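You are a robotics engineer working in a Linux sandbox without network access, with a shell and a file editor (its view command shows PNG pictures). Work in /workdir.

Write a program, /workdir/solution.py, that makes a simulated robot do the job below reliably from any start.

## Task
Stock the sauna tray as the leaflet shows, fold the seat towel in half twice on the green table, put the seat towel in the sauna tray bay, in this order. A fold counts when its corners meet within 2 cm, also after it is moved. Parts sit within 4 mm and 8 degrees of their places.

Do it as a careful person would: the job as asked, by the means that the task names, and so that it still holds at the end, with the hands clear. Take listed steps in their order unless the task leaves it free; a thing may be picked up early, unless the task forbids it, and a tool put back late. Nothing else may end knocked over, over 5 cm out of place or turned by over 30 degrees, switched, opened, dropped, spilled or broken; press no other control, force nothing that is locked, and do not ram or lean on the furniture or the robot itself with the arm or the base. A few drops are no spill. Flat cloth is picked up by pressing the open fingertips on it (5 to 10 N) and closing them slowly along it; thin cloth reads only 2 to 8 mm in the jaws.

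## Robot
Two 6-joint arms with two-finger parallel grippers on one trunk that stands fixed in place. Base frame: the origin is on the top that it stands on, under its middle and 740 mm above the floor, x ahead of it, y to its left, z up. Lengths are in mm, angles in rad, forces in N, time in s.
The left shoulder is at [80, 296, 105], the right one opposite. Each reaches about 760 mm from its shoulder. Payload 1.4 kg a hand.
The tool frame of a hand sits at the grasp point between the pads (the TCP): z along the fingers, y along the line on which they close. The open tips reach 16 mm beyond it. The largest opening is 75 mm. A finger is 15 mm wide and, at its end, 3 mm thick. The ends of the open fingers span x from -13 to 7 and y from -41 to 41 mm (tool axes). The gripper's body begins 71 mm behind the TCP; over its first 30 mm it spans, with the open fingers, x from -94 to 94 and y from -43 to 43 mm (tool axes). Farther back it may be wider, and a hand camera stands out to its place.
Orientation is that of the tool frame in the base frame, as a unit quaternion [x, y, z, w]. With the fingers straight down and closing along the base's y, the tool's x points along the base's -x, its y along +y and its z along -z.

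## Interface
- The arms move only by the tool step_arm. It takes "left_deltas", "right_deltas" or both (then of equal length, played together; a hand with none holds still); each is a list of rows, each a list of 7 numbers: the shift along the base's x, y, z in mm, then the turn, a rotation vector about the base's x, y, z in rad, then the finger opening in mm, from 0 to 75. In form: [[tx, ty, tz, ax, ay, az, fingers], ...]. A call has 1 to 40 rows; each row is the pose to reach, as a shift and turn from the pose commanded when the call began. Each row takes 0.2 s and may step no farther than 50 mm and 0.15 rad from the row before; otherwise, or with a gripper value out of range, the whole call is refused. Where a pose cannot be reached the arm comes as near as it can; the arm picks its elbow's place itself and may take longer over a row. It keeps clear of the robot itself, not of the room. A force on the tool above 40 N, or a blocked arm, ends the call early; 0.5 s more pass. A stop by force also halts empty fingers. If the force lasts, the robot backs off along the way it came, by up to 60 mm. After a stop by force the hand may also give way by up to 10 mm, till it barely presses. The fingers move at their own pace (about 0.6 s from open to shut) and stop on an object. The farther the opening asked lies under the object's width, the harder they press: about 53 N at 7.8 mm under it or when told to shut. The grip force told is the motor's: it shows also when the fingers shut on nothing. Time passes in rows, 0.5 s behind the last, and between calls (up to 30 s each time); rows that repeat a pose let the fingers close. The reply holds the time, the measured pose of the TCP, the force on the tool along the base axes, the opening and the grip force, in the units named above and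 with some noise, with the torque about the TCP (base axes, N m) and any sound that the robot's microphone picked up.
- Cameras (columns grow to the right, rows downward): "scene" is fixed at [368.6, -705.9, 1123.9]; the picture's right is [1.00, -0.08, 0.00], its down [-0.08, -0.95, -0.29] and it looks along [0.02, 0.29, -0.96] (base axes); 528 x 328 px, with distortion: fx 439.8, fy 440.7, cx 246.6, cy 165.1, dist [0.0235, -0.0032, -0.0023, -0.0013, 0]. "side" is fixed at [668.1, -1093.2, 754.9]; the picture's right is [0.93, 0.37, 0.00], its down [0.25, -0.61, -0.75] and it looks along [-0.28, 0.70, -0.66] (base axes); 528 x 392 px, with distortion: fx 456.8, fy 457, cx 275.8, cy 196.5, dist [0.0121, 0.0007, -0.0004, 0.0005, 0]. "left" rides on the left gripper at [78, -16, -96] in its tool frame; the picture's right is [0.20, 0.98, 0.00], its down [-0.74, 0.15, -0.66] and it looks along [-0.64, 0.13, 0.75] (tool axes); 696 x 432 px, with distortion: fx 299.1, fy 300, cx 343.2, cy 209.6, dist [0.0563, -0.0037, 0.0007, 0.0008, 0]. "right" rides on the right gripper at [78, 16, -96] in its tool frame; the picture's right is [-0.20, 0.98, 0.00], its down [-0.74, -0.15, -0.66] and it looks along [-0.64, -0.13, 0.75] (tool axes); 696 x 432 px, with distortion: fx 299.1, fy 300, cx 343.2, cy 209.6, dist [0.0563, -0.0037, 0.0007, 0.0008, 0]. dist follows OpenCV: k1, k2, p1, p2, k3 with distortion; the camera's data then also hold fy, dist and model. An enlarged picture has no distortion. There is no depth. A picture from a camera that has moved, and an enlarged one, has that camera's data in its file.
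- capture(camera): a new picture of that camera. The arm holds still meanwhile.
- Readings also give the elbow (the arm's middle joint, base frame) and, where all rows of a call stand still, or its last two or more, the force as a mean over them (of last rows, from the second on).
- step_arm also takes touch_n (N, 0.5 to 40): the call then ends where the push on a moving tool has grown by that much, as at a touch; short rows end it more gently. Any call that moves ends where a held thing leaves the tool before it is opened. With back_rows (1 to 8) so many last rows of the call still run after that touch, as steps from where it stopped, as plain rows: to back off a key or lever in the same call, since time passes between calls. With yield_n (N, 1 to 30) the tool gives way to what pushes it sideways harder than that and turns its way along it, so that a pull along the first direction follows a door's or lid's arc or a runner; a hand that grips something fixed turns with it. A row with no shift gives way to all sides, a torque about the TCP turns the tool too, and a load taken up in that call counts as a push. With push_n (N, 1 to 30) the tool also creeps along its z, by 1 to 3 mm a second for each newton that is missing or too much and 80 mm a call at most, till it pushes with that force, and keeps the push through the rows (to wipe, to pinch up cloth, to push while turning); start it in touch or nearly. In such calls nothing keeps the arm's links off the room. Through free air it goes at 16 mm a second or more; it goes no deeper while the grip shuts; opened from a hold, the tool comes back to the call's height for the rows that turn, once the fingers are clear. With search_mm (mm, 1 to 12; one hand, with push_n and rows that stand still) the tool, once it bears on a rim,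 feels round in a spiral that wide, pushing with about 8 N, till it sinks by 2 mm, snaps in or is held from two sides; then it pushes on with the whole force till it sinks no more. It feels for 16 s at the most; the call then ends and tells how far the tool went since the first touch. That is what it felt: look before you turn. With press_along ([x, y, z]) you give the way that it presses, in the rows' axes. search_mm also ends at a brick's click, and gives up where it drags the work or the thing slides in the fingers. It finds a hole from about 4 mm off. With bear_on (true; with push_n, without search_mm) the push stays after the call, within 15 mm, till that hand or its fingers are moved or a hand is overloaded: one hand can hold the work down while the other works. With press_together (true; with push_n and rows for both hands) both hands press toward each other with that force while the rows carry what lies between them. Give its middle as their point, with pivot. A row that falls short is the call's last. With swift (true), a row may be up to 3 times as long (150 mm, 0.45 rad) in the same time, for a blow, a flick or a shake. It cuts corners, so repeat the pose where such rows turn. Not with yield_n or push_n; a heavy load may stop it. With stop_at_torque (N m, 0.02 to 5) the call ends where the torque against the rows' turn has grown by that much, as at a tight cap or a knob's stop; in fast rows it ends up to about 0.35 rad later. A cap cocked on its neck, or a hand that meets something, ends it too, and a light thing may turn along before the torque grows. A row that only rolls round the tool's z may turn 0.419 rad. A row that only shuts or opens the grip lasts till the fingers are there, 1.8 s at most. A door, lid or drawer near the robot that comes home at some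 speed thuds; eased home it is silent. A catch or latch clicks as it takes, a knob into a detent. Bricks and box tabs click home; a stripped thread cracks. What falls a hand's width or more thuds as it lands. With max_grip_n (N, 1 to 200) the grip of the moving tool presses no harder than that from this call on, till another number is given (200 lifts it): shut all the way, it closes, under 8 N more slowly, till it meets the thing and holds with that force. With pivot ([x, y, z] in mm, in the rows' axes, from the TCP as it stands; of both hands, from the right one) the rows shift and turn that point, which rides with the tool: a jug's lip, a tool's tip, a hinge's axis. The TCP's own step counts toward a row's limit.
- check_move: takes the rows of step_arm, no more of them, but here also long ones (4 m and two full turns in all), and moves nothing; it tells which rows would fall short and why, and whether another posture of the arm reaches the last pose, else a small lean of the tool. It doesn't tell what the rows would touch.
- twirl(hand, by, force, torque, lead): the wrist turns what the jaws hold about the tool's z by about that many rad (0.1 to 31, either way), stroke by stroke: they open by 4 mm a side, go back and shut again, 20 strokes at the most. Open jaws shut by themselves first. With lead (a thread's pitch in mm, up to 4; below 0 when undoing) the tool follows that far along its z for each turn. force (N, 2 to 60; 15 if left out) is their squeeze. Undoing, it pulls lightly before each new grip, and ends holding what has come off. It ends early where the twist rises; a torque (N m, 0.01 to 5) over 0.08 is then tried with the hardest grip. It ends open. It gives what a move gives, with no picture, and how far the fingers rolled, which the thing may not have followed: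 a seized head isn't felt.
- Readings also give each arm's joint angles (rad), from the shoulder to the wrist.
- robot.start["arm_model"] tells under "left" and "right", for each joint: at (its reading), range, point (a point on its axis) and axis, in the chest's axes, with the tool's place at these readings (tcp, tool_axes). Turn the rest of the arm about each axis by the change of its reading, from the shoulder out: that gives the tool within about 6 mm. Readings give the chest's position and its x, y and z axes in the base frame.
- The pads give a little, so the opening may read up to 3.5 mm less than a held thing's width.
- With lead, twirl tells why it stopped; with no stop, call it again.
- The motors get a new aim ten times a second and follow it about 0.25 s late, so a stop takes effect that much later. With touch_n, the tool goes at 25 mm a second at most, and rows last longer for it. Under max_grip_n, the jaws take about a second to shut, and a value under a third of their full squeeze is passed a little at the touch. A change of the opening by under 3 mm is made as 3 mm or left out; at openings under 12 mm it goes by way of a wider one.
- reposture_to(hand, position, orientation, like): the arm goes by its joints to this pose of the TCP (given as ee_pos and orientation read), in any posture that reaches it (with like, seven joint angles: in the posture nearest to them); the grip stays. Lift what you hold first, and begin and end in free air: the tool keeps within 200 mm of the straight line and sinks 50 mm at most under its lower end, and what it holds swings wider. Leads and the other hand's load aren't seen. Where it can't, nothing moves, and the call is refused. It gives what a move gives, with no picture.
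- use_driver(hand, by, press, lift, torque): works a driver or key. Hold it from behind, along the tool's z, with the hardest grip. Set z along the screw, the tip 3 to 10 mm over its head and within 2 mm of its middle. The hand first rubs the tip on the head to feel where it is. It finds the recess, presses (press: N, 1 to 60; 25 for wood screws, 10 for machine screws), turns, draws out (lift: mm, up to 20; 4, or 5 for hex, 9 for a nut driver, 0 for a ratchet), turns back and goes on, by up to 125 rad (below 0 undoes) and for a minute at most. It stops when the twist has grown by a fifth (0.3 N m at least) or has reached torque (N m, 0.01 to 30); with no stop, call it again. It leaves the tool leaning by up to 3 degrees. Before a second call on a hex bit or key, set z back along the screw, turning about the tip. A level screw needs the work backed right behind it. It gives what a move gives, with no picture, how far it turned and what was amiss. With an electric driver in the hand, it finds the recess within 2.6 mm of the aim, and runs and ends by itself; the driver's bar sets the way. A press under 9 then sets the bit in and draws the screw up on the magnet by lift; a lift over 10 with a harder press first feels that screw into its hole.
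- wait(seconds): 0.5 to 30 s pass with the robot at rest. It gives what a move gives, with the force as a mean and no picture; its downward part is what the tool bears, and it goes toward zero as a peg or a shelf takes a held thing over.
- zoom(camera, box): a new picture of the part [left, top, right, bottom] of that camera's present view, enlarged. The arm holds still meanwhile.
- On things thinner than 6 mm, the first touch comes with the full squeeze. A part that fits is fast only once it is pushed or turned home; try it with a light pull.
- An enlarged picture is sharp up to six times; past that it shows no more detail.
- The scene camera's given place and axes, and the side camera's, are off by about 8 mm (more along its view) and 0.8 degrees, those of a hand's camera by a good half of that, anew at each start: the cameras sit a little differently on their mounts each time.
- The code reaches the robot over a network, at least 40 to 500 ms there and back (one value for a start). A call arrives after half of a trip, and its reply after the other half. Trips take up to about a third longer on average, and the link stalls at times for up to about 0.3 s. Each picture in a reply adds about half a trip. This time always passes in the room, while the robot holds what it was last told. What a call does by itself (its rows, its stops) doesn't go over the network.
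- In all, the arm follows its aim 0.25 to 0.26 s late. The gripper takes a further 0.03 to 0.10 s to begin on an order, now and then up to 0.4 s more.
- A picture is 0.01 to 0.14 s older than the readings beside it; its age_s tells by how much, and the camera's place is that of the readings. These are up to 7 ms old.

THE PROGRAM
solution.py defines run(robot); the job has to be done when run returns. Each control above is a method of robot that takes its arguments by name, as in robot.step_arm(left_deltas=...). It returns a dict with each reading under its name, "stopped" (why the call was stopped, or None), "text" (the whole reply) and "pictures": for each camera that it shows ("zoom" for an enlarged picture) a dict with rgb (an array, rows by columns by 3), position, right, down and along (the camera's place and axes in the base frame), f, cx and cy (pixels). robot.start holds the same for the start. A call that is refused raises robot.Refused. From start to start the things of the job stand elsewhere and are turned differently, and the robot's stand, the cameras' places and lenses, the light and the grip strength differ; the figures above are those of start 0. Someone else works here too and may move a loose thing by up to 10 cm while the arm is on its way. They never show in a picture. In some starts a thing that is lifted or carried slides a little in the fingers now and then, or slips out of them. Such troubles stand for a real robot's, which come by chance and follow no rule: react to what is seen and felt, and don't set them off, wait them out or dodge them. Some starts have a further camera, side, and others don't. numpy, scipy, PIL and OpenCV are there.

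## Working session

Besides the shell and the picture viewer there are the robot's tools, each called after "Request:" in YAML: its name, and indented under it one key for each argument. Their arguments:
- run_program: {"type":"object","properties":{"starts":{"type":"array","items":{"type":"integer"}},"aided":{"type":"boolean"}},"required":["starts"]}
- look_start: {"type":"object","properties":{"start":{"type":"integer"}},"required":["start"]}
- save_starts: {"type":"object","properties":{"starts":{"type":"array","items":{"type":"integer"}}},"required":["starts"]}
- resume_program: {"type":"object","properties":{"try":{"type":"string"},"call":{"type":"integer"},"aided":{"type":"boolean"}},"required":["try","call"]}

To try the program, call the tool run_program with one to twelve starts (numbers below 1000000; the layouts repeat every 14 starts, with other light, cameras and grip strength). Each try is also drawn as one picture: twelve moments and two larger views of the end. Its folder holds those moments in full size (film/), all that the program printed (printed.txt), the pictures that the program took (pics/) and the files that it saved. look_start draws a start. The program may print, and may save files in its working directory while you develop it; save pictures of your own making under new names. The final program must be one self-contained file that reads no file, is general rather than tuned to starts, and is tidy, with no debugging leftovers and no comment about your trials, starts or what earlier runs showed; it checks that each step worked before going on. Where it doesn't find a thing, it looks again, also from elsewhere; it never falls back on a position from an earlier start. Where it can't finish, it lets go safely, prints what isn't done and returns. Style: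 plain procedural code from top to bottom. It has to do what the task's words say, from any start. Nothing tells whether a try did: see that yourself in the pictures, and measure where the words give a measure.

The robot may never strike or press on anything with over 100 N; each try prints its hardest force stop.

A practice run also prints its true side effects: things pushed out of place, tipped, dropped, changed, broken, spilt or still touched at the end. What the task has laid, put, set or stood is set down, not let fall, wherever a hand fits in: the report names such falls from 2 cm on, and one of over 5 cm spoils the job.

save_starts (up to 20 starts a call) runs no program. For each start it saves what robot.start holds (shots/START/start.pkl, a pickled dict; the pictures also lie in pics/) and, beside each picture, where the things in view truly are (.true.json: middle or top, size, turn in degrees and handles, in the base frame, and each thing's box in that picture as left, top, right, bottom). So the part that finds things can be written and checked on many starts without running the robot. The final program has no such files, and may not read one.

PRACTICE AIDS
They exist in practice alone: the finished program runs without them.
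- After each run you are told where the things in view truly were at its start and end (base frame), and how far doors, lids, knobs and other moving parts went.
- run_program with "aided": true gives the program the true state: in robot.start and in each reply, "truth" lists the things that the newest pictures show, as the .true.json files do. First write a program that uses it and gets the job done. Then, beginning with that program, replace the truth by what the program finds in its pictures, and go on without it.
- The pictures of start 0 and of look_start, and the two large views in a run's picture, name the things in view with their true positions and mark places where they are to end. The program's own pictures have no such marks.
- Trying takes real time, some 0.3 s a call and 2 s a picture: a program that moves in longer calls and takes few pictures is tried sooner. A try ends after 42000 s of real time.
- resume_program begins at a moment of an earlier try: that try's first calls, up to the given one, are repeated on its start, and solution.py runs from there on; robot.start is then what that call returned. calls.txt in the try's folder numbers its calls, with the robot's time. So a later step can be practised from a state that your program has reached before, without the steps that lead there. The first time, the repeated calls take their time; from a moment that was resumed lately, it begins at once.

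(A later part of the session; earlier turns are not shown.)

```bash
cd /workdir; cat /tmp/bash_jobs.1000/e009da1a780c/rc 2>/dev/null; sort tmp/a0.txt tmp/a1.txt | head -120; cat dev/t154.py
```

```text
start156 | pumi T.. T.. Tt. | nail T.. T.. T.. | sand T.. T.. T.. | loti T.. T.. T..
start159 | pumi t.. t.. t.. | nail t.. t.. t.. | sand T.. T.. T.. | loti t.. t.. t..
start163 | pumi Tt. Tt. Tt. | nail T.. T.. T.. | sand T.. T.. T.. | loti T.. T.. T..
start165 | pumi Tt. Tt. Tt. | nail T.  T.  T.. | sand T.. T.. T.. | loti T.. T.. T..
start166 | pumi t.. t.. t.. | nail t.. t.. t.. | sand t.. t.. t.. | loti t.. t.. t..
start167 | pumi tt. tt. tt. | nail t.. t.. t.. | sand t.. t.. t.. | loti t.. t.. t..
start168 | pumi t.. t.. tt. | nail t.. t.. t.. | sand t.. t.. t.. | loti t.. t.. t..
start169 | pumi ... ... ... | nail ... ... ... | sand ... ... ... | loti ... ... ...
start171 | pumi ... T.. T.. | nail T.. T.. T.. | sand T.. T.. T.. | loti T.. T.. T..
start172 | pumi Ttt Ttt Ttt | nail T.. T.. T.. | sand T.. T.. T.. | loti T.. T.. T..
start173 | pumi TT. TT. TT. | nail T.. T.. T.. | sand T.. T.. T.. | loti T.. T.. T..
start174 | pumi Tt. Tt. Tt. | nail T.. T.. T.. | sand T.. T.. T.. | loti T.. T.. T..
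start175 | pumi T.t Tt. Tt. | nail T.. T.. T.. | sand T.. T.. T.. | loti T.. T.. T..
start176 | pumi Tt. Tt. Tt. | nail T.. T.. T.. | sand T.. T.. T.. | loti T.. T.. T..
start177 | pumi Tt. Tt. Tt. | nail T.. T.. T.. | sand T.. T.. T.. | loti T.. T.. T..
start178 | pumi T.. T.. Tt. | nail T.. T.. T.. | sand T.. T.. T.. | loti T.. T.. T..
start179 | pumi t.. t.. t.. | nail ... t.. t.. | sand t.. .t. t.. | loti t.. t.. t..
start182 | pumi Ttt Ttt Ttt | nail T.. T.. T.. | sand T.. T.. T.. | loti T.. T.. T..
start183 | pumi Tt. Tt. Tt. | nail T.. T.. T.. | sand T.. T.. T.. | loti T.. T.. T..
start184 | pumi T.. T.. T.. | nail T.. T.. T.. | sand T.. T.. T.. | loti T.. T.. T..
# replay of the first survey: is the truth among the glimpses, under several variants of the likeness
exec(open('/workdir/dev/load.py').read())
import inspect
src=open('/workdir/dev/src/30_vision.py').read()
V={'old':src+'\nshaded_likeness=likeness','new':src,'r07':src.replace('view.scale > 0.9','view.scale > 0.7')}
real=glimpses
class Got(BaseException): pass
for d in sorted(glob.glob('/workdir/runs/077_*/rec.pkl')+glob.glob('/workdir/runs/08[2-9]_*/rec.pkl'))[int(sys.argv[1])::2]:
    run=d.split('/')[3]; R=Replay(run); exec(V['old'])
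    def glimpses(job,views,name): raise Got(views)
    job=begin(R)
    try: prepare(job)
    except Got as g: views=g.args[0]
    except BaseException as e: print(run,repr(e)); continue
    tr={}
    for k in range(1,R.i): tr.update(R.truth(k))
    line=run[4:]
    for name in ('pumice stone','nail brush','sand timer','lotion bottle'):
        line+=' | '+name[:4]; job.poses={k:true_pose(tr[NAMES[k]]) for k in list(PARTS)[list(PARTS).index(name)+1:] if NAMES[k] in tr}
        for lab,s in V.items():
            exec(s); t=time.time(); G=real(job,views,name); e=[norm(middle_of(PARTS[name],g)-tr[NAMES[name]]['centre']) for g in G] if NAMES[name] in tr else []
            line+=' '+''.join('T' if x<18 else 't' if x<32 else '.' for x in e).ljust(3)
    print(line,flush=True)
```

```bash
cd /workdir; wc -l dev/src/*.py; cat dev/src/90_cloth.py
```

```text
   127 dev/src/10_geometry.py
    28 dev/src/15_body.py
   144 dev/src/20_things.py
   265 dev/src/30_vision.py
   164 dev/src/40_arms.py
   168 dev/src/50_planning.py
   401 dev/src/60_survey.py
   195 dev/src/70_grasps.py
   406 dev/src/80_stocking.py
   311 dev/src/90_cloth.py
   201 dev/src/92_spreading.py
   175 dev/src/95_folding.py
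    54 dev/src/99_run.py
  2639 total


# ---------------------------------------------------------------- seeing the towel

TOWEL_SIDES, TOWEL_THICKNESS = np.array([335.0, 390.0]), 5.0


def towel_outline(job, views, layers=1):
    """The outline that all the views allow the towel, anticlockwise: rows 2 mm apart of x, y, z and if it is a true edge."""
    origin, size, maps = np.array([-150, -750]), (950, 1150), []
    for view in views:
        mask, blind = towel_mask(job, view)
        masks = 255 * np.dstack([mask | blind, blind, cv2.dilate(blind, np.ones((9, 9)), borderValue=1)])
        for height in (0.3, layers + 0.3):
            plane = view.lens @ (inv(view.pose) @ shift(*origin, height * TOWEL_THICKNESS))[:3, [0, 1, 3]]
            maps.append(cv2.warpPerspective(masks, plane, size, flags=cv2.WARP_INVERSE_MAP | cv2.INTER_LINEAR, borderValue=(255,) * 3) > 127)
    possible, blind, doubtful = np.moveaxis(np.all(maps, 0), 2, 0)
    outlines = cv2.findContours(np.uint8(patches(possible & ~blind, 3) > 0), cv2.RETR_EXTERNAL, cv2.CHAIN_APPROX_NONE)[0]
    cells = max(outlines, key=cv2.contourArea, default=np.zeros((0, 1, 2)))[::-1, 0]
    if len(cells) < 80:
        raise Trouble("the towel is not to be seen")
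    rows = np.c_[cv2.blur(np.float32(cells), (1, 3)) + origin, np.full(len(cells), layers * TOWEL_THICKNESS), ~doubtful[cells[:, 1], cells[:, 0]]]
    along = np.r_[0, np.cumsum(norm(np.diff(rows[:, :2], axis=0), axis=1))]
    return np.stack([np.interp(np.arange(0, along[-1], 2), along, column) for column in rows.T], 1)


def corner_at(edge, index):
    """The corner near a point of the outline: its place, its two edges' directions, and how far each runs straight."""
    lines, runs = [], []
    for way in (-1, 1):
        rows = edge[(index + way * np.arange(6, 110)) % len(edge)]
        dx, dy, x, y = cv2.fitLine(np.float32(rows[:20, :2]), cv2.DIST_HUBER, 0, 0.01, 0.01)[:, 0]
        start, direction = np.array([x, y, rows[0, 2]]), np.array([dx, dy, 0]) * np.sign((rows[19] - rows[0])[:2] @ [dx, dy])
        off = norm(np.cross(rows[:, :3] - start, direction), axis=1)
        lines.append((start, direction))
        runs.append(12 + 2 * np.cumprod((off < 3 + 0.2 * np.arange(len(rows))) & (rows[:, 3] > 0.5)).sum())
    (a, along_a), (b, along_b) = lines
    point = a + along_a * np.linalg.lstsq(np.c_[along_a, -along_b], b - a, rcond=None)[0][0]
    inward = unit(np.cross([0, 0, 1], edge[(index + 14) % len(edge), :3] - edge[index - 14, :3]))
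    square = abs(along_a @ along_b) < 0.35 and norm(point - edge[index, :3]) < 12 and min(runs) > 35
    return SimpleNamespace(point=point if square else edge[index, :3], index=index, square=square, runs=np.array(runs),
                           layers=round(point[2] / TOWEL_THICKNESS), edges=np.array([along_a, along_b]),
                           inward=unit(along_a + along_b) if square else inward,
                           merit=square - 2 * abs(along_a @ along_b) + min(*runs, 80) / 80)


def farthest(edge, direction):
    """The corner that sticks out most in a direction."""
    return corner_at(edge, np.where(edge[:, 3] > 0.5, edge[:, :3] @ direction, -np.inf).argmax())


def tips_of(edge):
    """The corners of the outline, the most like a corner of the towel's own first."""
    back, ahead = unit(edge[:, :3] - np.roll(edge, 12, 0)[:, :3]), unit(np.roll(edge, -12, 0)[:, :3] - edge[:, :3])
    bend = np.arctan2(np.cross(back, ahead)[:, 2], (back * ahead).sum(1))
    peaks = np.flatnonzero((bend > 0.7) & (bend == np.max([np.roll(bend, k) for k in range(-15, 16)], 0)) & (edge[:, 3] > 0.5))
    return sorted((corner_at(edge, index) for index in peaks), key=lambda tip: -tip.merit)


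# ---------------------------------------------------------------- handling cloth

YAW_PLAY = np.array([0, 0.15, -0.15, 0.3, -0.3])
# The least opening that the shut fingers read with so many sheets of the towel between them.
LEAST_GAP = {1: 1.0, 2: 3.0, 4: 8.3}
# The hand reaches the bay only when tipped so far. It takes the folded towel at the same tilt, so as not to shear the layers.
STOW_TILT = 0.3


def within_reach(job, hand, poses, leans=np.arange(0, 1.8, 0.02)):
    """Joint readings for the poses, each tipped outward as far as it takes to reach it."""
    places = poses[..., None, :3, 3]
    outward = shift(*np.moveaxis(places, -1, 0)) @ turn(2, heading(places - arm_foot(hand)))
    q = joints_for(job, hand, outward @ turn(1, -leans) @ inv(outward) @ poses[..., None, :, :])
    first = np.minimum(joint_room(q, 4), 0.08).argmax(-1)
    return np.take_along_axis(q, first[..., None, None], -2)[..., 0, :]


def overlook(job, hand, points):
    """Take a hand's camera to where it sees as many of the points as it can, from as steeply above as it can."""
    near = np.clip(0.7 * norm(np.ptp(points, axis=0)), 220, 380)
    postures = viewpoints(job, hand, points.mean(0), near, near + 240, points)
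    score = outlook(true_links(job, hand, postures)[3] @ mount(job, hand), points) - 0.03 * abs(postures - joints_now(job, hand)).sum(1)
    travel(job, hand, postures[(score + job.rng.uniform(0, 0.05, len(score))).argmax()], 14)


def roomiest(job, xs, ys, yaws, stops, enough):
    """Of these frames on the table, one near the middle in which the hands have enough room at their stops.

    A stop gives x, y, z, heading, tilt and sway.
    """
    places, room = grid(xs, ys, yaws), enough
    frames = shift(places[:, 0], places[:, 1], 0) @ turn(2, places[:, 2])
    for hand in SIDE:
        for *point, yaw, tilt, sway in stops[hand]:
            q = within_reach(job, hand, frames @ tool_at(point, yaw, tilt) @ turn(0, sway), np.arange(0, 0.3, 0.03))
            room = np.minimum(room, own_clearance(job, hand, q, 30, solids_but(job))[0])
    return frames[(room - abs(places - places.mean(0)) @ [0.1, 0.1, 30]).argmax()]


def press_down(job, hand, pose, opening):
    """Bring the open fingers down to about this pose, till they press on what lies there."""
    follow(job, {hand: straight(job, hand, shift(0, 0, 32) @ pose, shift(0, 0, 14) @ pose)}, 10, {hand: opening})
    settle(job, hand, shift(0, 0, 14) @ pose, 1.5, 2)
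    for rows in (8, 4, 4, 4):
        height = tool_now(job, hand)[2, 3]
        set_fingers(job, hand, [opening] * rows, **PRESS)
        if height - tool_now(job, hand)[2, 3] < 1.5:
            break


def feel_table(job, hand, places):
    """Touch the table at one of the places that the hand's camera shows to be bare, and correct the arm's height by that."""
    overlook(job, hand, places)
    view = look(job, hand)
    note_room(job, view)
    bare = sample(cv2.blur(np.float32(likeness(view, "table") > 0.6) * (1 - view.hidden), (41, 41)), project(view, places)[:, None])[:, 0]
    poses = tool_at(places + [0, 0, TIP_LENGTH], heading(places - arm_foot(hand)), 0)
    above = joints_for(job, hand, shift(0, 0, 45) @ poses)
    best = (300 * bare + np.minimum(clearance(job, hand, above, 14, solids_but(job)), 40) - 0.1 * norm(places - places.mean(0), axis=1)).argmax()
    travel(job, hand, above[best])
    press_down(job, hand, poses[best], 14)
    job.arms[hand].errors[8] -= np.clip(tool_now(job, hand)[2, 3] - TIP_LENGTH, -9, 9)
    follow(job, {hand: straight(job, hand, shift(0, 0, 70) @ poses[best])})


def prepare_desk(job):
    """Look round the table in front of the robot, learn the left arm's errors, and choose where to work.

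    The towel is spread on the desk, and folded on the bench; the x of both frames points away from the robot.
    """
    overlook(job, "right", places_round((300, 120), 150, 150))
    note_room(job, look(job, "right"))
    calibrate_left(job, np.array([330, -150, 0]))
    job.wall_foot = job.wall_foot[::4]
    feel_table(job, "left", places_round((200, 70), 120, 20))
    job.towel = None
    place_frames(job)


def place_frames(job):
    job.desk = roomiest(job, np.arange(130, 171, 10), np.arange(-160, -79, 10), [0.1, 0.2, 0.3],
                        {"left": [(70, 150, 16, -2.5, 0, 0), (310, 170, 40, -1.05, 0.3, 0)],
                         "right": [(70, -150, 16, -1.4, 0, 0), (310, -170, 40, 1.05, 0.3, 0)]}, 15)
    job.bench = roomiest(job, np.arange(80, 161, 8), np.arange(-160, -79, 8), np.arange(-0.55, -0.24, 0.05),
                         {"left": [(24, 26, 34, -0.93, 0.35, -0.16), (24, 177, 23, -2.3, 0.47, -0.36),
                                   (315, 190, 45, -0.55, 0.38, 0.3), (305, 207, 111, -0.55, 0.38, 0.3)],
                          "right": [(-20, 22, 64, 1.57, 0.1, 0.1), (55, 23, 40, 1.57, 0.2, 0.27), (325, 35, 40, 1.57, 0.2, -0.07)]}, 30)


def holds_cloth(job, hand, sheets=1):
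    return LEAST_GAP[sheets] < gap(job, hand) < 35 and job.arms[hand].opening == 0


def glide(job, goals, step=22):
    """Move along straight lines through each hand's poses, if there is room."""
    paths, bodies = {}, {hand: np.vstack(body_now(job, hand))[None] for hand in SIDE}
    for hand, poses in goals.items():
        corners = [tool_now(job, hand), *poses]
        paths[hand] = within_reach(job, hand, np.vstack([blend(a, b, 8) for a, b in zip(corners, corners[1:])]))
        room, bodies[hand] = own_clearance(job, hand, paths[hand], gap(job, hand), solids_but(job))
        room = np.minimum(room, (bodies[hand][..., 2] - bodies[hand][..., 3]).min(-1))
        if room.min() < min(room[0], 0) - 3:
            raise Trouble(f"no room for the {hand} arm to move the towel")
    between = apart(bodies["left"], bodies["right"])
    if between.min() < -ARM_GAP:
        raise Trouble("the arms would meet")
    follow(job, paths, step)


def draw(job, goals, step=22):
    """Glide with the cloth in the fingers."""
    glide(job, goals, step)
    if not all(holds_cloth(job, hand, job.arms[hand].sheets) for hand in goals):
        raise Trouble("the towel slipped out of the fingers")


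def sweep(job, ways, step=22):
    """Take the cloth through each hand's stops: x, y, z, heading and tilt in the desk's frame."""
    draw(job, {hand: job.desk @ tool_at(stops[:, :3], *stops[:, 3:].T) for hand, stops in ways.items()}, step)


def plan_pinches(job, hand, tip, yaws, depth, further=0, pleat=0):
    """Ways to pinch the cloth so deep inside a tip of its outline, the best first; the first headings are liked best.

    The inner fingertip pins the cloth. The outer one runs along the table and scoops the edge up against it,
    for which the hand leans more as the fingers close. The pin may lie further along the closing line, or up on a pleat.
    """
    pressed = 2.7 * tip.layers + pleat
    openings = np.r_[np.linspace(min(depth + further + 20, 75), 13 + tip.layers, 7 + 2 * tip.layers), 2.5 * tip.layers][:, None]
    sway = np.minimum(pressed / openings, 0.16 * tip.layers + pleat / 40)
    rank, tilt = grid(np.arange(len(yaws)), np.arange(0, 0.81, 0.1)).T
    pins = tool_at((tip.point + depth * tip.inward) * [1, 1, 0], np.take(yaws, rank.astype(int)), tilt)
    side = np.sign(pins[:, :3, 1] @ tip.inward)
    poses = shift(0, 0, pressed + 7 * np.sin(tilt)) @ pins @ shift(0, side * further, 0) @ turn(0, -side * sway)
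    poses = poses @ shift(0, -side * openings / 2, -TIP_LENGTH)
    q = joints_for(job, hand, shift(0, 0, [[8], [45], [8]]) @ poses[[0, 0, -1]])
    room = np.min([clearance(job, hand, postures, opening, solids_but(job))
                   for postures, opening in zip(q, [openings[0, 0], 75, openings[-1, 0]])], 0)
    score = np.where(room > 0, np.minimum(room, 6) - 8 * abs(tilt - STOW_TILT * (tip.layers == 4)) - 0.7 * rank, -np.inf)
    if not np.isfinite(score.max()):
        raise Trouble(f"the {hand} hand has no room to pinch the towel")
    order = best_few(score, len(score))
    return [SimpleNamespace(hand=hand, tip=tip, yaw=yaws[int(rank[i])], poses=poses[:, i], openings=openings[:, 0], score=score[i])
            for i in order[np.sort(np.unique(rank[order], return_index=True)[1])]]


def across(direction):
    """Headings at which the fingers close about along a direction, the truest first."""
    return heading(direction) + grid([0, -0.35, 0.35, -0.7, 0.7], [-np.pi / 2, np.pi / 2]).sum(1)


def pinch(job, plan):
    """Press the open fingertips on the cloth and close them along it.

    The plan gains the grip: the pose in which the shut fingers stand on the cloth as it lay.
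    """
    hand, start = plan.hand, plan.poses[0]
    press_down(job, hand, start, plan.openings[0])
    plan.grip = shift(*(tool_now(job, hand) - start)[:2, 3], 0) @ plan.poses[-1]
    play(job, {hand: reachable(job, hand, plan.poses[:-1] @ inv(start) @ tool_now(job, hand))}, {hand: plan.openings[:-1]}, **PRESS)
    play(job, {hand: reachable(job, hand, plan.poses[[-1] * 3] @ inv(plan.poses[-2]) @ tool_now(job, hand))}, {hand: 0}, max_grip_n=200)
    if job.reading[hand + "_grasp_force"] < 32:
        for force in (40, 200):
            set_fingers(job, hand, [0], max_grip_n=force)


def let_down(job, inwards):
    """Open the fingers outward, clear of the lower layers, so that the corners fall flat; then lift the hands off."""
    openings, poses = np.linspace(14, 44, 4), {}
    for hand, inward in inwards.items():
        tool = tool_now(job, hand)
        way = -np.sign(inward @ tool[:3, 1]) * tool[:3, 1]
        poses[hand] = shift(*np.outer(way * [1, 1, -1] + [0, 0, 0.15], (openings - 4) / 2)) @ tool
    play(job, {hand: within_reach(job, hand, path) for hand, path in poses.items()}, dict.fromkeys(inwards, openings))
    glide(job, {hand: [shift(0, 0, 45) @ path[-1] @ shift(0, 0, -20)] for hand, path in poses.items()}, 14)


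def release(job, hand):
    """Lower any cloth in the fingers to the table, open them and lift them off."""
    tool = tool_now(job, hand)
    if holds_cloth(job, hand) and tool[2, 3] > 45:
        with suppress(Trouble):
            glide(job, {hand: [tool_at([*tool[:2, 3], 32 + ground(job, tool[:3, 3])], heading(tool[:3, 1]) - np.pi / 2, 0)]}, 14)
    if job.arms[hand].opening < 20:
        set_fingers(job, hand, [20, 30, 40])
    if tool_now(job, hand)[2, 3] < 80:
        follow(job, {hand: within_reach(job, hand, shift(0, 0, np.arange(0, 76, 15)) @ tool_now(job, hand))}, 15)


def towel_outlines(job, layers=1):
    """Outlines of the towel by the scene camera, then with one hand's camera added after the other, then by these alone."""
    for hand in SIDE:
        park(job, hand)
    views = [view_towel(job)]
    for hand in ("right", "left"):
        edge = towel_outline(job, views, layers)
        yield edge
        overlook(job, hand, edge[::20, :3] + 20 * unit(edge[::20, :3] - edge[:, :3].mean(0)))
        views.append(look(job, hand))
        note_room(job, views[-1])
        park(job, hand)
    yield towel_outline(job, views, layers)
    yield towel_outline(job, views[1:], layers)


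def nearby_tip(job, hand, tip, layers):
    """A tip of the towel as the camera of a hand that stands close to it sees it."""
    edge = towel_outline(job, [look(job, hand)], layers)
    away = norm(edge[:, :3] - tip.point, axis=1)
    closer = corner_at(edge, np.where((edge[:, 3] > 0.5) & (away < 55), edge[:, :3] @ tip.inward + 0.25 * away, np.inf).argmin())
    if away[closer.index] > 45:
        raise Trouble("the towel is no longer where it was")
    if layers > 1:
        closer.inward = tip.inward
    return closer if closer.square or not tip.square or edge[away < 25, 3].all() else tip


def closer_look(job, hand, tip, yaw):
    """Take a hand, from above, to where it could pinch a tip of the towel. Gives the tip as its camera sees it from there."""
    if not holds_cloth(job, OTHER[hand]):
        park(job, OTHER[hand])
    way = within_reach(job, hand, shift(0, 0, [45, 60, 75, 90, 105]) @ plan_pinches(job, hand, tip, yaw + YAW_PLAY, 33)[0].poses[0])
    room = clearance(job, hand, way, 75, solids_but(job))
    way = way[:np.cumprod(room > min(room[0], 15) - 1).sum()]
    travel(job, hand, way[-1], 75)
    follow(job, {hand: np.vstack([joints_now(job, hand), way[::-1]])})
    return nearby_tip(job, hand, tip, tip.layers)


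def feel_pleat(job, plan, depth):
    """Press on the outer fingertip, then on the inner one. Gives how much higher the cloth bears that than flat cloth would."""
    heights = []
    for pleat in (9, -2.7):
        press_down(job, plan.hand, plan_pinches(job, plan.hand, plan.tip, plan.yaw + YAW_PLAY, depth, 0, pleat)[0].poses[0], plan.openings[0])
        heights.append(apply(tool_now(job, plan.hand), grid([0], plan.openings[0] * np.array([-0.5, 0.5]), [TIP_LENGTH]))[:, 2].min())
    return np.clip(heights[1] - heights[0] - 2, 0, 9)


def take_tip(job, hand, tip, yaw, sheets=1, crumpled=False):
    """Pinch the towel by a tip of its outline, till so many sheets are felt in the fingers. Gives the plan that worked."""
    for depth in np.array([26, 33, 40]) + 5 * tip.layers:
        tip = closer_look(job, hand, tip, yaw)
        plan = plan_pinches(job, hand, tip, yaw + YAW_PLAY, depth, 21 * (sheets > 1))[0]
        if crumpled:
            plan = plan_pinches(job, hand, tip, plan.yaw + YAW_PLAY, depth, 0, feel_pleat(job, plan, depth))[0]
        pinch(job, plan)
        if holds_cloth(job, hand, sheets):
            job.arms[hand].sheets = min(sheets, 2)
            return plan
        release(job, hand)
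    raise Trouble("the fingers missed the towel")
```

```bash
cd /workdir; cat dev/src/92_spreading.py
```

```text
# ---------------------------------------------------------------- spreading the towel

# Where over the desk the towel hangs, the left hand's heading there, and the rolls that a hand may take on the way.
HANG_X, HANG_Z, HANG_YAW = 75, 410, -1.05
ROLLS = np.linspace(-1.9, 1.9, 13)


def desk_place(job, hand):
    return (inv(job.desk) @ tool_now(job, hand))[:3, 3]


def half_span(job):
    return norm(desk_place(job, "left") - desk_place(job, "right")) / 2


def edge_frame(tips):
    """The frame on the table midway between the left and right hand's tips; x is square to the edge, ahead of the hands."""
    left, right = tips["left"].point, tips["right"].point
    return shift(*(left + right)[:2] / 2, 0) @ turn(2, heading(left - right) - np.pi / 2)


def corners_of(edge, frame, end):
    """For each hand, the outline's corner on its side, at the frame's near end (-1) or far end (1)."""
    return {hand: farthest(edge, frame[:3, :3] @ [end, -SIDE[hand], 0]) for hand in SIDE}


def span(tips):
    return norm(tips["left"].point - tips["right"].point)


def unlike_hem(edge, tips, first, second):
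    """How unlike a short edge of the towel the outline is, from one of its tips on to another."""
    steps = [(tip.index - first.index) % len(edge) for tip in (second, *tips)]
    return min(abs(2 * steps[0] - TOWEL_SIDES[0]) / 25, 2) + 0.8 * min(sum(0 < step < steps[0] for step in steps), 2)


def hoist_costs(job, places):
    """The ways to lift the towel from each hand's place to where it hangs, in steps at which the hands may roll.

    Gives each hand's poses by step and roll, and what the best way on costs by step and both hands' rolls.
    """
    flat = {hand: complex(*apply(inv(job.desk), place[None])[0, :2]) for hand, place in places.items()}
    middle, share = np.mean(list(flat.values())) + 1e-6, np.clip(np.arange(-2, 13) / 12, 0, 1)
    poses, own, bodies = {}, dict.fromkeys(SIDE, np.zeros((1, 1))), {hand: np.vstack(body_now(job, hand))[None, None] for hand in SIDE}
    for hand, place in places.items():
        offset = flat[hand] - middle
        way = middle + share * (HANG_X - middle) + offset * (-SIDE[hand] * 1j * min(abs(offset), 125) / offset) ** share
        points = apply(job.desk, np.c_[way.real, way.imag, np.linspace(place[2] + 35, HANG_Z, len(share))])[:, None]
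        yaws = heading(points - arm_foot(hand)) + ROLLS
        poses[hand] = tool_at(points, yaws, 0)
        room, bodies[hand] = own_clearance(job, hand, within_reach(job, hand, poses[hand]), 5, solids_but(job))
        astray = yaws - heading(job.desk[:3, 0]) + SIDE[hand] * HANG_YAW
        own[hand] = np.maximum(12 - room, 0) ** 2 + astray ** 2 * (0.1 + 100 * (share[:, None] == 1))
    bodies = [np.broadcast_to(body, (len(share), *body.shape[1:])) for body in bodies.values()]
    between = np.array([apart(left[:, None], right) for left, right in zip(*bodies)])
    costs = own["left"][:, :, None] + own["right"][:, None] + np.maximum(ARM_GAP + 16 - between, 0) ** 2
    for step in reversed(range(len(share) - 1)):
        costs[step] += cv2.erode(costs[step + 1], None)
    return poses, costs


def nearest_roll(poses, tool):
    return (poses[0, :, :3, 1] @ tool[:3, 1]).argmax()


def hoist(job, hands):
    """Lift the towel till it hangs from the hands, which roll on the way so as to keep apart."""
    poses, costs = hoist_costs(job, {hand: tool_now(job, hand)[:3, 3] for hand in hands})
    rolls = [[nearest_roll(poses[hand], tool_now(job, hand)) if hand in hands else 0 for hand in SIDE]]
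    cells = np.argwhere(costs[0] >= 0)
    for cost in costs[1:]:
        rolls.append(cells[np.where(abs(cells - rolls[-1]).max(1) < 2, cost.ravel(), np.inf).argmin()])
    draw(job, {hand: poses[hand][np.arange(len(costs)), roll] for hand, roll in zip(SIDE, np.transpose(rolls)) if hand in hands}, 30)


def pinches_in_reach(job, hand, edge, tips):
    """For each tip at or close to which the hand has room to pinch: the tip, what it is worth, and the ways to pinch it."""
    for tip in tips:
        merit = 0.3 * tip.merit - sum(norm((tip.point - place)[:2]) < 55 for place in job.shunned)
        for aside in (0, 14, -14, 24, -24):
            with suppress(Trouble):
                spot = corner_at(edge, (tip.index + aside) % len(edge))
                plans = plan_pinches(job, hand, spot, across(spot.inward), 31)
                if plans[0].score > 0:
                    yield tip, merit - 0.02 * abs(aside) + job.rng.uniform(0, 0.3), plans
                    break


def best_together(job, lefts, rights):
    """The score of the best two of these pinches from which the hands can lift the towel, and the two."""
    poses, costs = hoist_costs(job, {plan.hand: plan.poses[-1, :3, 3] for plan in (lefts[0], rights[0])})
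    rolls, bodies = [], []
    for hand, plans in zip(SIDE, (lefts, rights)):
        rolls.append([nearest_roll(poses[hand], plan.poses[-1]) for plan in plans])
        tools = shift(0, 0, [0, 60 * (hand == "right")]) @ [plan.poses[[-1, 0]] for plan in plans]
        bodies.append(own_clearance(job, hand, joints_for(job, hand, tools), 40, [])[1].reshape(len(plans), -1, 4))
    cost = costs[0][np.ix_(*rolls)] + 3 * np.maximum(ARM_GAP + 16 - apart(bodies[0][:, None], bodies[1]), 0) ** 2
    scores = 0.07 * np.add.outer([plan.score for plan in lefts], [plan.score for plan in rights]) - cost / 200
    i, j = np.unravel_index(scores.argmax(), scores.shape)
    return scores[i, j], [lefts[i], rights[j]]


def choose_pinches(job, edge):
    """A pinch for each hand, most likely at the two ends of a short edge; or for one hand if no two can be made."""
    found, pairs = tips_of(edge), []
    options = {hand: list(pinches_in_reach(job, hand, edge, found[:8])) for hand in SIDE}
    choices = [(merit + 0.07 * plans[0].score - 5, plans[:1]) for hand in SIDE for _, merit, plans in options[hand]]
    for (left, left_merit, lefts), (right, right_merit, rights) in product(*options.values()):
        tips = {"left": lefts[0].tip, "right": rights[0].tip}
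        askew = np.arccos(edge_frame(tips)[:3, 0] @ job.desk[:3, 0])
        unlike = min(unlike_hem(edge, found, left, right), unlike_hem(edge, found, right, left))
        if span(tips) > 170 and askew < 2:
            pairs.append((left_merit + right_merit - 0.2 * askew - unlike, lefts, rights))
    for merit, lefts, rights in sorted(pairs, key=lambda pair: -pair[0])[:8]:
        score, plans = best_together(job, lefts, rights)
        choices.append((merit + score, plans))
    if not choices:
        raise Trouble("the towel lies out of reach")
    return max(choices, key=lambda choice: choice[0])[1]


def stretch(job):
    """Part the hands till the cloth that hangs from them holds them back. Gives half their distance."""
    lags = []
    while half_span(job) < 250 and (len(lags) < 2 or lags[-1] < 7):
        wanted = half_span(job) + 14
        sweep(job, abreast(SIDE, wanted, [(HANG_X, HANG_Z, 0)]), 8)
        lags.append(wanted - half_span(job))
    sweep(job, abreast(SIDE, half_span(job) - sum(lags[-2:]) - 6, [(HANG_X, HANG_Z, 0)]))
    return half_span(job)


def abreast(hands, half, stops):
    """The ways of hands that go side by side, at twice half apart, through stops of x, z and tilt."""
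    return {hand: np.array([(x, -SIDE[hand] * half, z, -SIDE[hand] * HANG_YAW, tilt) for x, z, tilt in stops]) for hand in hands}


def trails(job, hands):
    """Whether the hands' cameras show the towel's lower end lying well behind them."""
    edge = towel_outline(job, [look(job, hand) for hand in hands])
    return apply(inv(job.desk), edge[:, :3])[:, 0].min() < 170


def lay_out(job, hands):
    """Let the towel hang from the hands, and draw it away from the robot so that its lower part trails on the table.

    The length for which there is no room goes into a pleat, and the held edge comes to lie flat beyond that.
    If it is longer than a short edge, it is laid aside, so that the towel's right edge can be taken next.
    A towel that hangs doubled is too short to trail; it is drawn out from lower down, to be taken elsewhere next.
    """
    hoist(job, hands)
    half, job.shunned = min(stretch(job), 175) if len(hands) == 2 else 0, []
    sweep(job, abreast(hands, half, [(HANG_X, 385, 0), (190, 335, 0), (275, 285, 0)]))
    ways = abreast(hands, half, [(285, 200, 0.1), (220, 90, 0.2), (235, 50, 0.3), (290, 34, 0.3)])
    if 2 * half > TOWEL_SIDES[0]:
        ways["left"][:, :2] = [(240, 200), (170, 220), (140, 225), (130, 230)]
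        ways["right"][:, :2] = [(275, -90), (255, 20), (250, 45), (250, 60)]
    elif not trails(job, hands):
        ways = abreast(hands, half, [(HANG_X, 270, 0), (HANG_X, 200, 0), (150, 130, 0), (240, 70, 0.2), (300, 34, 0.3)])
        job.shunned = [apply(job.desk, way[:, :3])[-1] for way in ways.values()]
    sweep(job, ways)
    let_down(job, {hand: job.desk[:3, :3] @ [-1, SIDE[hand], 0] for hand in hands})


def free_hands(job, lifted=45):
    """Lay out what the hands have lifted of the towel so high, with one hand if both can't; let go, and park the arms."""
    hands = sorted((hand for hand in SIDE if tool_now(job, hand)[2, 3] > lifted), key=lambda hand: gap(job, hand))
    for count in (2, 1, 0, 0):
        hands = [hand for hand in hands if holds_cloth(job, hand)][:count]
        for step, hand in product((release, park), SIDE):
            job.arms[hand].sheets = 1
            if hand not in hands:
                with suppress(Trouble):
                    step(job, hand)
        if hands:
            with suppress(Trouble):
                lay_out(job, hands)


def spread(job):
    """Lay the towel out till a short edge lies straight, with both its corners flat, towards the robot. Gives the corners."""
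    for attempt in range(7):
        for edge in islice(towel_outlines(job), 2):
            corners = corners_of(edge, job.desk, -1)
            hem = inv(job.desk) @ edge_frame(corners)
            if (attempt and all(corner.square and corner.runs.min() > 50 for corner in corners.values())
                    and abs(span(corners) - TOWEL_SIDES[0]) < 18 and hem[0, 0] > 0.9 and hem[0, 3] < 160):
                return corners
        try:
            plans = choose_pinches(job, edge)
            for plan in plans:
                job.shunned.append(plan.tip.point)
                take_tip(job, plan.hand, plan.tip, plan.yaw, crumpled=True)
                job.shunned.pop()
            lay_out(job, [plan.hand for plan in plans])
        except Trouble as trouble:
            print(f"Trying again: {trouble}.")
            free_hands(job, 0 if attempt % 3 == 2 else 120)
    raise Trouble("the towel would not lie flat")
```

```bash
cd /workdir; cat dev/src/95_folding.py dev/src/99_run.py
```

```text
# ---------------------------------------------------------------- folding the towel

MIRROR_X, MIRROR_Y = np.diag([-1.0, 1, 1, 1]), np.diag([1.0, -1, 1, 1])
PACKET = TOWEL_SIDES / 2
# Round the second fold, the inner layer gains twice this on the outer one; the first fold shares that out to both its ends.
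GAIN = 12


def take_edge(job, corners, yaws):
    """Pinch a corner with each hand in turn, at headings that are given in the edge's frame, and better the corners by the closer looks.

    On a short edge the left hand leans back to make room. Gives the edge's frame and the grips in it.
    """
    ahead = heading(edge_frame(corners)[:3, 0])
    plans = {"left": take_tip(job, "left", corners["left"], ahead + yaws["left"])}
    if span(corners) < 250:
        draw(job, {"left": [shift(0, 0, 5) @ turning("left", plans["left"].grip, 0.25, 0.5)]}, 10)
    plans["right"] = take_tip(job, "right", corners["right"], ahead + yaws["right"], corners["right"].layers)
    corners.update({hand: plan.tip for hand, plan in plans.items()})
    frame = edge_frame(corners)
    return frame, {hand: inv(frame) @ plan.grip for hand, plan in plans.items()}


def widened(grips, more):
    return {hand: shift(0, -SIDE[hand] * more / 2, 0) @ grip for hand, grip in grips.items()}


def move_edge(job, grips, frames, step=22):
    draw(job, {hand: frames @ grip for hand, grip in grips.items()}, step)


def sight_corners(job, frame, corners):
    """Better the corners at the frame's near end by what each hand's own camera sees."""
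    for hand in SIDE:
        corner = corners_of(towel_outline(job, [look(job, hand)]), frame, -1)[hand]
        if corner.square or corner.merit > (corners[hand].merit if hand in corners else -0.3):
            corners[hand] = corner


def turning(hand, grip, share, tilt):
    """The grip turned a share of the way to facing the other hand, and tipped by tilt or more, both about the fingertips."""
    tips, tilt = grip @ shift(0, 0, TIP_LENGTH), np.maximum(tilt + np.arcsin(grip[2, 0]), 0)
    yaw = share * (SIDE[hand] * np.pi / 2 - heading(-grip[:3, 0]))
    return shift(*tips[:3, 3]) @ turn(2, yaw) @ shift(*-tips[:3, 3]) @ tips @ turn(1, -tilt) @ shift(0, 0, -TIP_LENGTH)


def first_fold(job, corners):
    """Hang the towel by its short edge, lay its lower half across the bench, and bring the edge back over it."""
    picked, grips = take_edge(job, corners, {"left": -2.5, "right": -1.4})
    grips = widened({**grips, "left": turning("left", grips["left"], 0, 0.2)}, 4)
    start, lower = job.bench @ shift(PACKET[0] - 15, 16, 0) @ turn(2, np.pi / 2 - 0.06), {}
    move_edge(job, grips, picked @ shift([20, 40, 30], 0, [90, 220, 400]))
    move_edge(job, grips, blend(picked @ shift(30, 0, 400), start @ shift(-110, -40, 400), 3)[1:], 16)
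    move_edge(job, grips, start @ shift([-80, 40, 210], [-35, 0, 0], [360, 335, 190]), 16)
    sight_corners(job, start, lower)
    move_edge(job, grips, start @ shift([60], 0, [80]), 16)
    sight_corners(job, start, lower)
    if len(lower) < 2 or abs(span(lower) - TOWEL_SIDES[0]) > 22:
        raise Trouble("the towel's lower corners do not lie flat")
    grips = widened({**grips, "left": turning("left", grips["left"], 0, 0.35)}, np.clip(span(lower) - span(corners), -16, 6))
    end = edge_frame(lower) @ shift(1.5, -GAIN, 3 * TOWEL_THICKNESS) @ turn(2, -0.025)
    move_edge(job, grips, end @ shift([30, 0], 0, [30, 13]), 10)
    move_edge(job, grips, end[None], 5)
    let_down(job, {hand: start[:3, :3] @ [1, SIDE[hand], 0] for hand in SIDE})


def swayed(grip, angle):
    return grip @ shift(0, 0, TIP_LENGTH) @ turn(0, angle) @ shift(0, 0, -TIP_LENGTH)


def stroke_out(job, hand, outward):
    """Open the fingers outward, and stroke the packet's upturned edge flat with the inner one, as far as there is room."""
    lengths = np.linspace(5, 55, 11)
    openings, drops = np.interp(lengths, [0, 20, 35, 55], [4, 44, 44, 26]), np.interp(lengths, [20, 30], [0, -6])
    path = within_reach(job, hand, shift(*np.outer(outward[:2], lengths), drops) @ tool_now(job, hand))
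    count = max(np.cumprod(own_clearance(job, hand, path, 40, solids_but(job))[0] > 3).sum(), 3)
    play(job, {hand: path[:count]}, {hand: openings[:count]})
    glide(job, {hand: [shift(0, 0, 50) @ tool_now(job, hand)]}, 14)


def lower_corner(job, end):
    """A frame that stands about at the strip's far right corner, shifted to where the right hand's camera sees that."""
    view = look(job, "right")
    points = apply(inv(end), unproject(view, np.argwhere(towel_mask(job, view)[0])[:, ::-1], 1.6 * TOWEL_THICKNESS))[:, :2]
    points = points[norm(points, axis=1) < 40]
    return end @ shift(*points[(points @ [1, -0.5]).argmax()], 0)


def second_fold(job, near, far):
    """Turn the near half of the strip over onto the far half; the hands turn with the corners, to their own mirror image.

    The right hand's fingers close along the strip, so that its two layers go round the fold without slack.
    Both hands draw the fold taut, towards the lower corner as the right one's camera sees it; that one lets go last.
    """
    picked, grips = take_edge(job, near, {"left": -2.45, "right": np.pi / 2})
    grips, beside = widened(grips, -6), shift(-5, span(near) / 2 - 9, 0)
    end = shift(*far["right"].point[:2], 0) @ turn(2, heading(far["right"].point - near["right"].point))
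    arc = np.array([[0.28, 0.66, 1], [0, 0, 0], [0.24, 0.62, 0.77]])
    turned = {"left": turning("left", grips["left"], np.array([0.35, 0.65, 1]), np.array([0.5, 0.55, 0.6])),
              "right": swayed(grips["right"], [-0.1, -0.25, -0.25])}
    rising = {hand: shift(*arc * (PACKET[0] - grip[0, 3])) @ turned[hand] for hand, grip in grips.items()}
    draw(job, {hand: [*picked @ poses, end @ beside @ MIRROR_X @ poses[1] @ MIRROR_Y] for hand, poses in rising.items()}, 16)
    grips = {"left": shift(0, 5, 0) @ turning("left", grips["left"], 0, 0.38), "right": turned["right"][-1]}
    grips = {hand: MIRROR_X @ grip @ MIRROR_Y for hand, grip in grips.items()}
    move_edge(job, grips, end @ beside @ shift([-58, -36], 0, [70, 54]), 14)
    for stops in (shift([-15, -6], 0, [46, 30]), shift([-2], 0, 23)):
        end = lower_corner(job, end)
        move_edge(job, grips, end @ beside @ stops, 5)
    let_down(job, {"left": end[:3, :3] @ [-1, -1, 0]})
    end = lower_corner(job, end)
    move_edge(job, {"right": grips["right"]}, end @ beside @ shift([-1], 0, 23), 4)
    stroke_out(job, "right", end[:3, 0])


def inspect_fold(job):
    """The near and far corners of the folded towel, if they make a rectangle of the right size."""
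    for edge in towel_outlines(job, 2 * job.folds):
        near, far = corners_of(edge, job.bench, -1), corners_of(edge, job.bench, 1)
        sides = np.array([[norm(far[hand].point - near[hand].point) for hand in SIDE], [span(near), span(far)]])
        if abs(sides.T - TOWEL_SIDES / [job.folds, 2]).max() < 24:
            ahead = turn(2, heading(far["right"].point - near["right"].point))[:3, :3]
            for hand, side in SIDE.items():
                near[hand].inward, far[hand].inward = unit(grid([1, -1], [side], [0])) @ ahead.T
            return near, far
    job.folds = 0
    raise Trouble("the fold is not even")


def fold_towel(job):
    """Make the folds that the towel still lacks. Gives the corner at which its own corners meet."""
    if job.folds == 0:
        first_fold(job, spread(job))
        job.folds = 1
    if job.folds == 1:
        second_fold(job, *inspect_fold(job))
        job.folds = 2
    return inspect_fold(job)[1]["right"]


def check_bay(job):
    """See that the towel covers as much of the bay as it should when folded, and leaves the walls free."""
    view = look(job, "scene", around(TRAY, job.tray, 40))
    cloth = np.float32(view.colour[..., 1] - view.colour[..., 0] > -0.42)
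    floor = grid(*np.outer(BAY_SIZE, np.linspace(-0.49, 0.49, 40)), [20]) + [*BAY_MIDDLE, 0]
    rim = edge_rectangle(*BAY_MIDDLE, TRAY_SIZE[2], *np.add(BAY_SIZE, 4), 5)[:, :3]
    covered = sample(cloth, project(view, apply(job.tray, floor))).mean()
    overhung = sample(cv2.erode(cloth, np.ones((7, 7))), project(view, apply(job.tray, rim[rim[:, 1] > -50]))).mean()
    if not 0.8 < covered * np.prod(BAY_SIZE) / PACKET.prod() < 1.5 or overhung > 0.15:
        raise Trouble("the towel does not lie squarely in the bay")


def pat(job, hand):
    """Press flat the corner that a hand has just let down."""
    above = tool_now(job, hand)
    press_down(job, hand, shift(0, 0, -62) @ above, 14)
    glide(job, {hand: [above]})


def stow(job, corner):
    """Scoop up the corner where the folded towel's layers end, and draw it over the bay's wall to its opposite corner."""
    check_tray(job)
    plan = take_tip(job, "right", corner, heading(corner.inward) - 0.75 * np.pi, 4)
    picked = shift(*plan.tip.point[:2], 0) @ turn(2, heading(plan.tip.inward) - 0.75 * np.pi)
    place = job.tray @ shift(*BAY_MIDDLE + PACKET * [0.5, -0.5] - [14, 2], TRAY_FLOOR)
    grip = inv(picked) @ plan.grip
    move_edge(job, {"right": grip}, picked @ shift([0], -10, 30), 8)
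    grip = tool_at((grip @ shift(0, 0, TIP_LENGTH))[:3, 3] * [1, 1, 0], heading(-grip[:3, 0]), STOW_TILT) @ shift(0, 0, -TIP_LENGTH)
    move_edge(job, {"right": grip}, np.array([picked @ shift(40, -40, 110), *place @ shift([-150, -50], [160, 48], [130, 70])]), 14)
    move_edge(job, {"right": grip}, place @ shift([0], 0, 4 * TOWEL_THICKNESS), 8)
    let_down(job, {"right": place[:3, 1]})
    pat(job, "right")
    park(job, "right")
    check_bay(job)


# ---------------------------------------------------------------- the job

def prepare(job):
    """Clear the scene camera's view, find everything, and learn the right arm's errors."""
    for hand in SIDE:
        find_mount(job, hand)
    if tool_now(job, "right")[1, 3] > -450:
        rise(job, "right")
    follow(job, {"right": np.array([joints_now(job, "right"), PARKED["right"]])})
    survey(job)
    shift_world(job, calibrate(job) @ inv(job.tray))


def finish_towel(job):
    """Fold the towel and lay it in the bay, going on from however it lies."""
    free_hands(job)
    stow(job, fold_towel(job))


def persist(job, step, tries):
    """Do a step, and begin it again when it goes wrong."""
    for _ in range(tries - 1):
        try:
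            return step(job)
        except SETBACKS as trouble:
            print(f"Trying again: {trouble}.")
    step(job)


def give_up(job, trouble):
    """Put down what the hands hold, take them out of the way, and tell what is left to do."""
    with suppress(*SETBACKS):
        if job.load:
            land(job, tool_now(job, "right"), load_pose(job)[2, 3] + 30)
            let_go(job, job.load.width + PICK_PLAY)
        free_hands(job)
    undone = [f"the {name} is not stocked" for name in PARTS if name not in job.stocked]
    undone += ["the towel is not folded twice"] * (job.folds < 2) + ["the towel is not laid in the bay"]
    print(f"Stopped because {trouble}. Not done: {'; '.join(undone)}.")


def run(robot):
    job = begin(robot)
    try:
        persist(job, prepare, 3)
        for name in PARTS:
            stock(job, name)
        persist(job, prepare_desk, 3)
        persist(job, finish_towel, 10)
        print("The tray is stocked, and the folded towel lies in its bay.")
    except SETBACKS as trouble:
        give_up(job, trouble)
```

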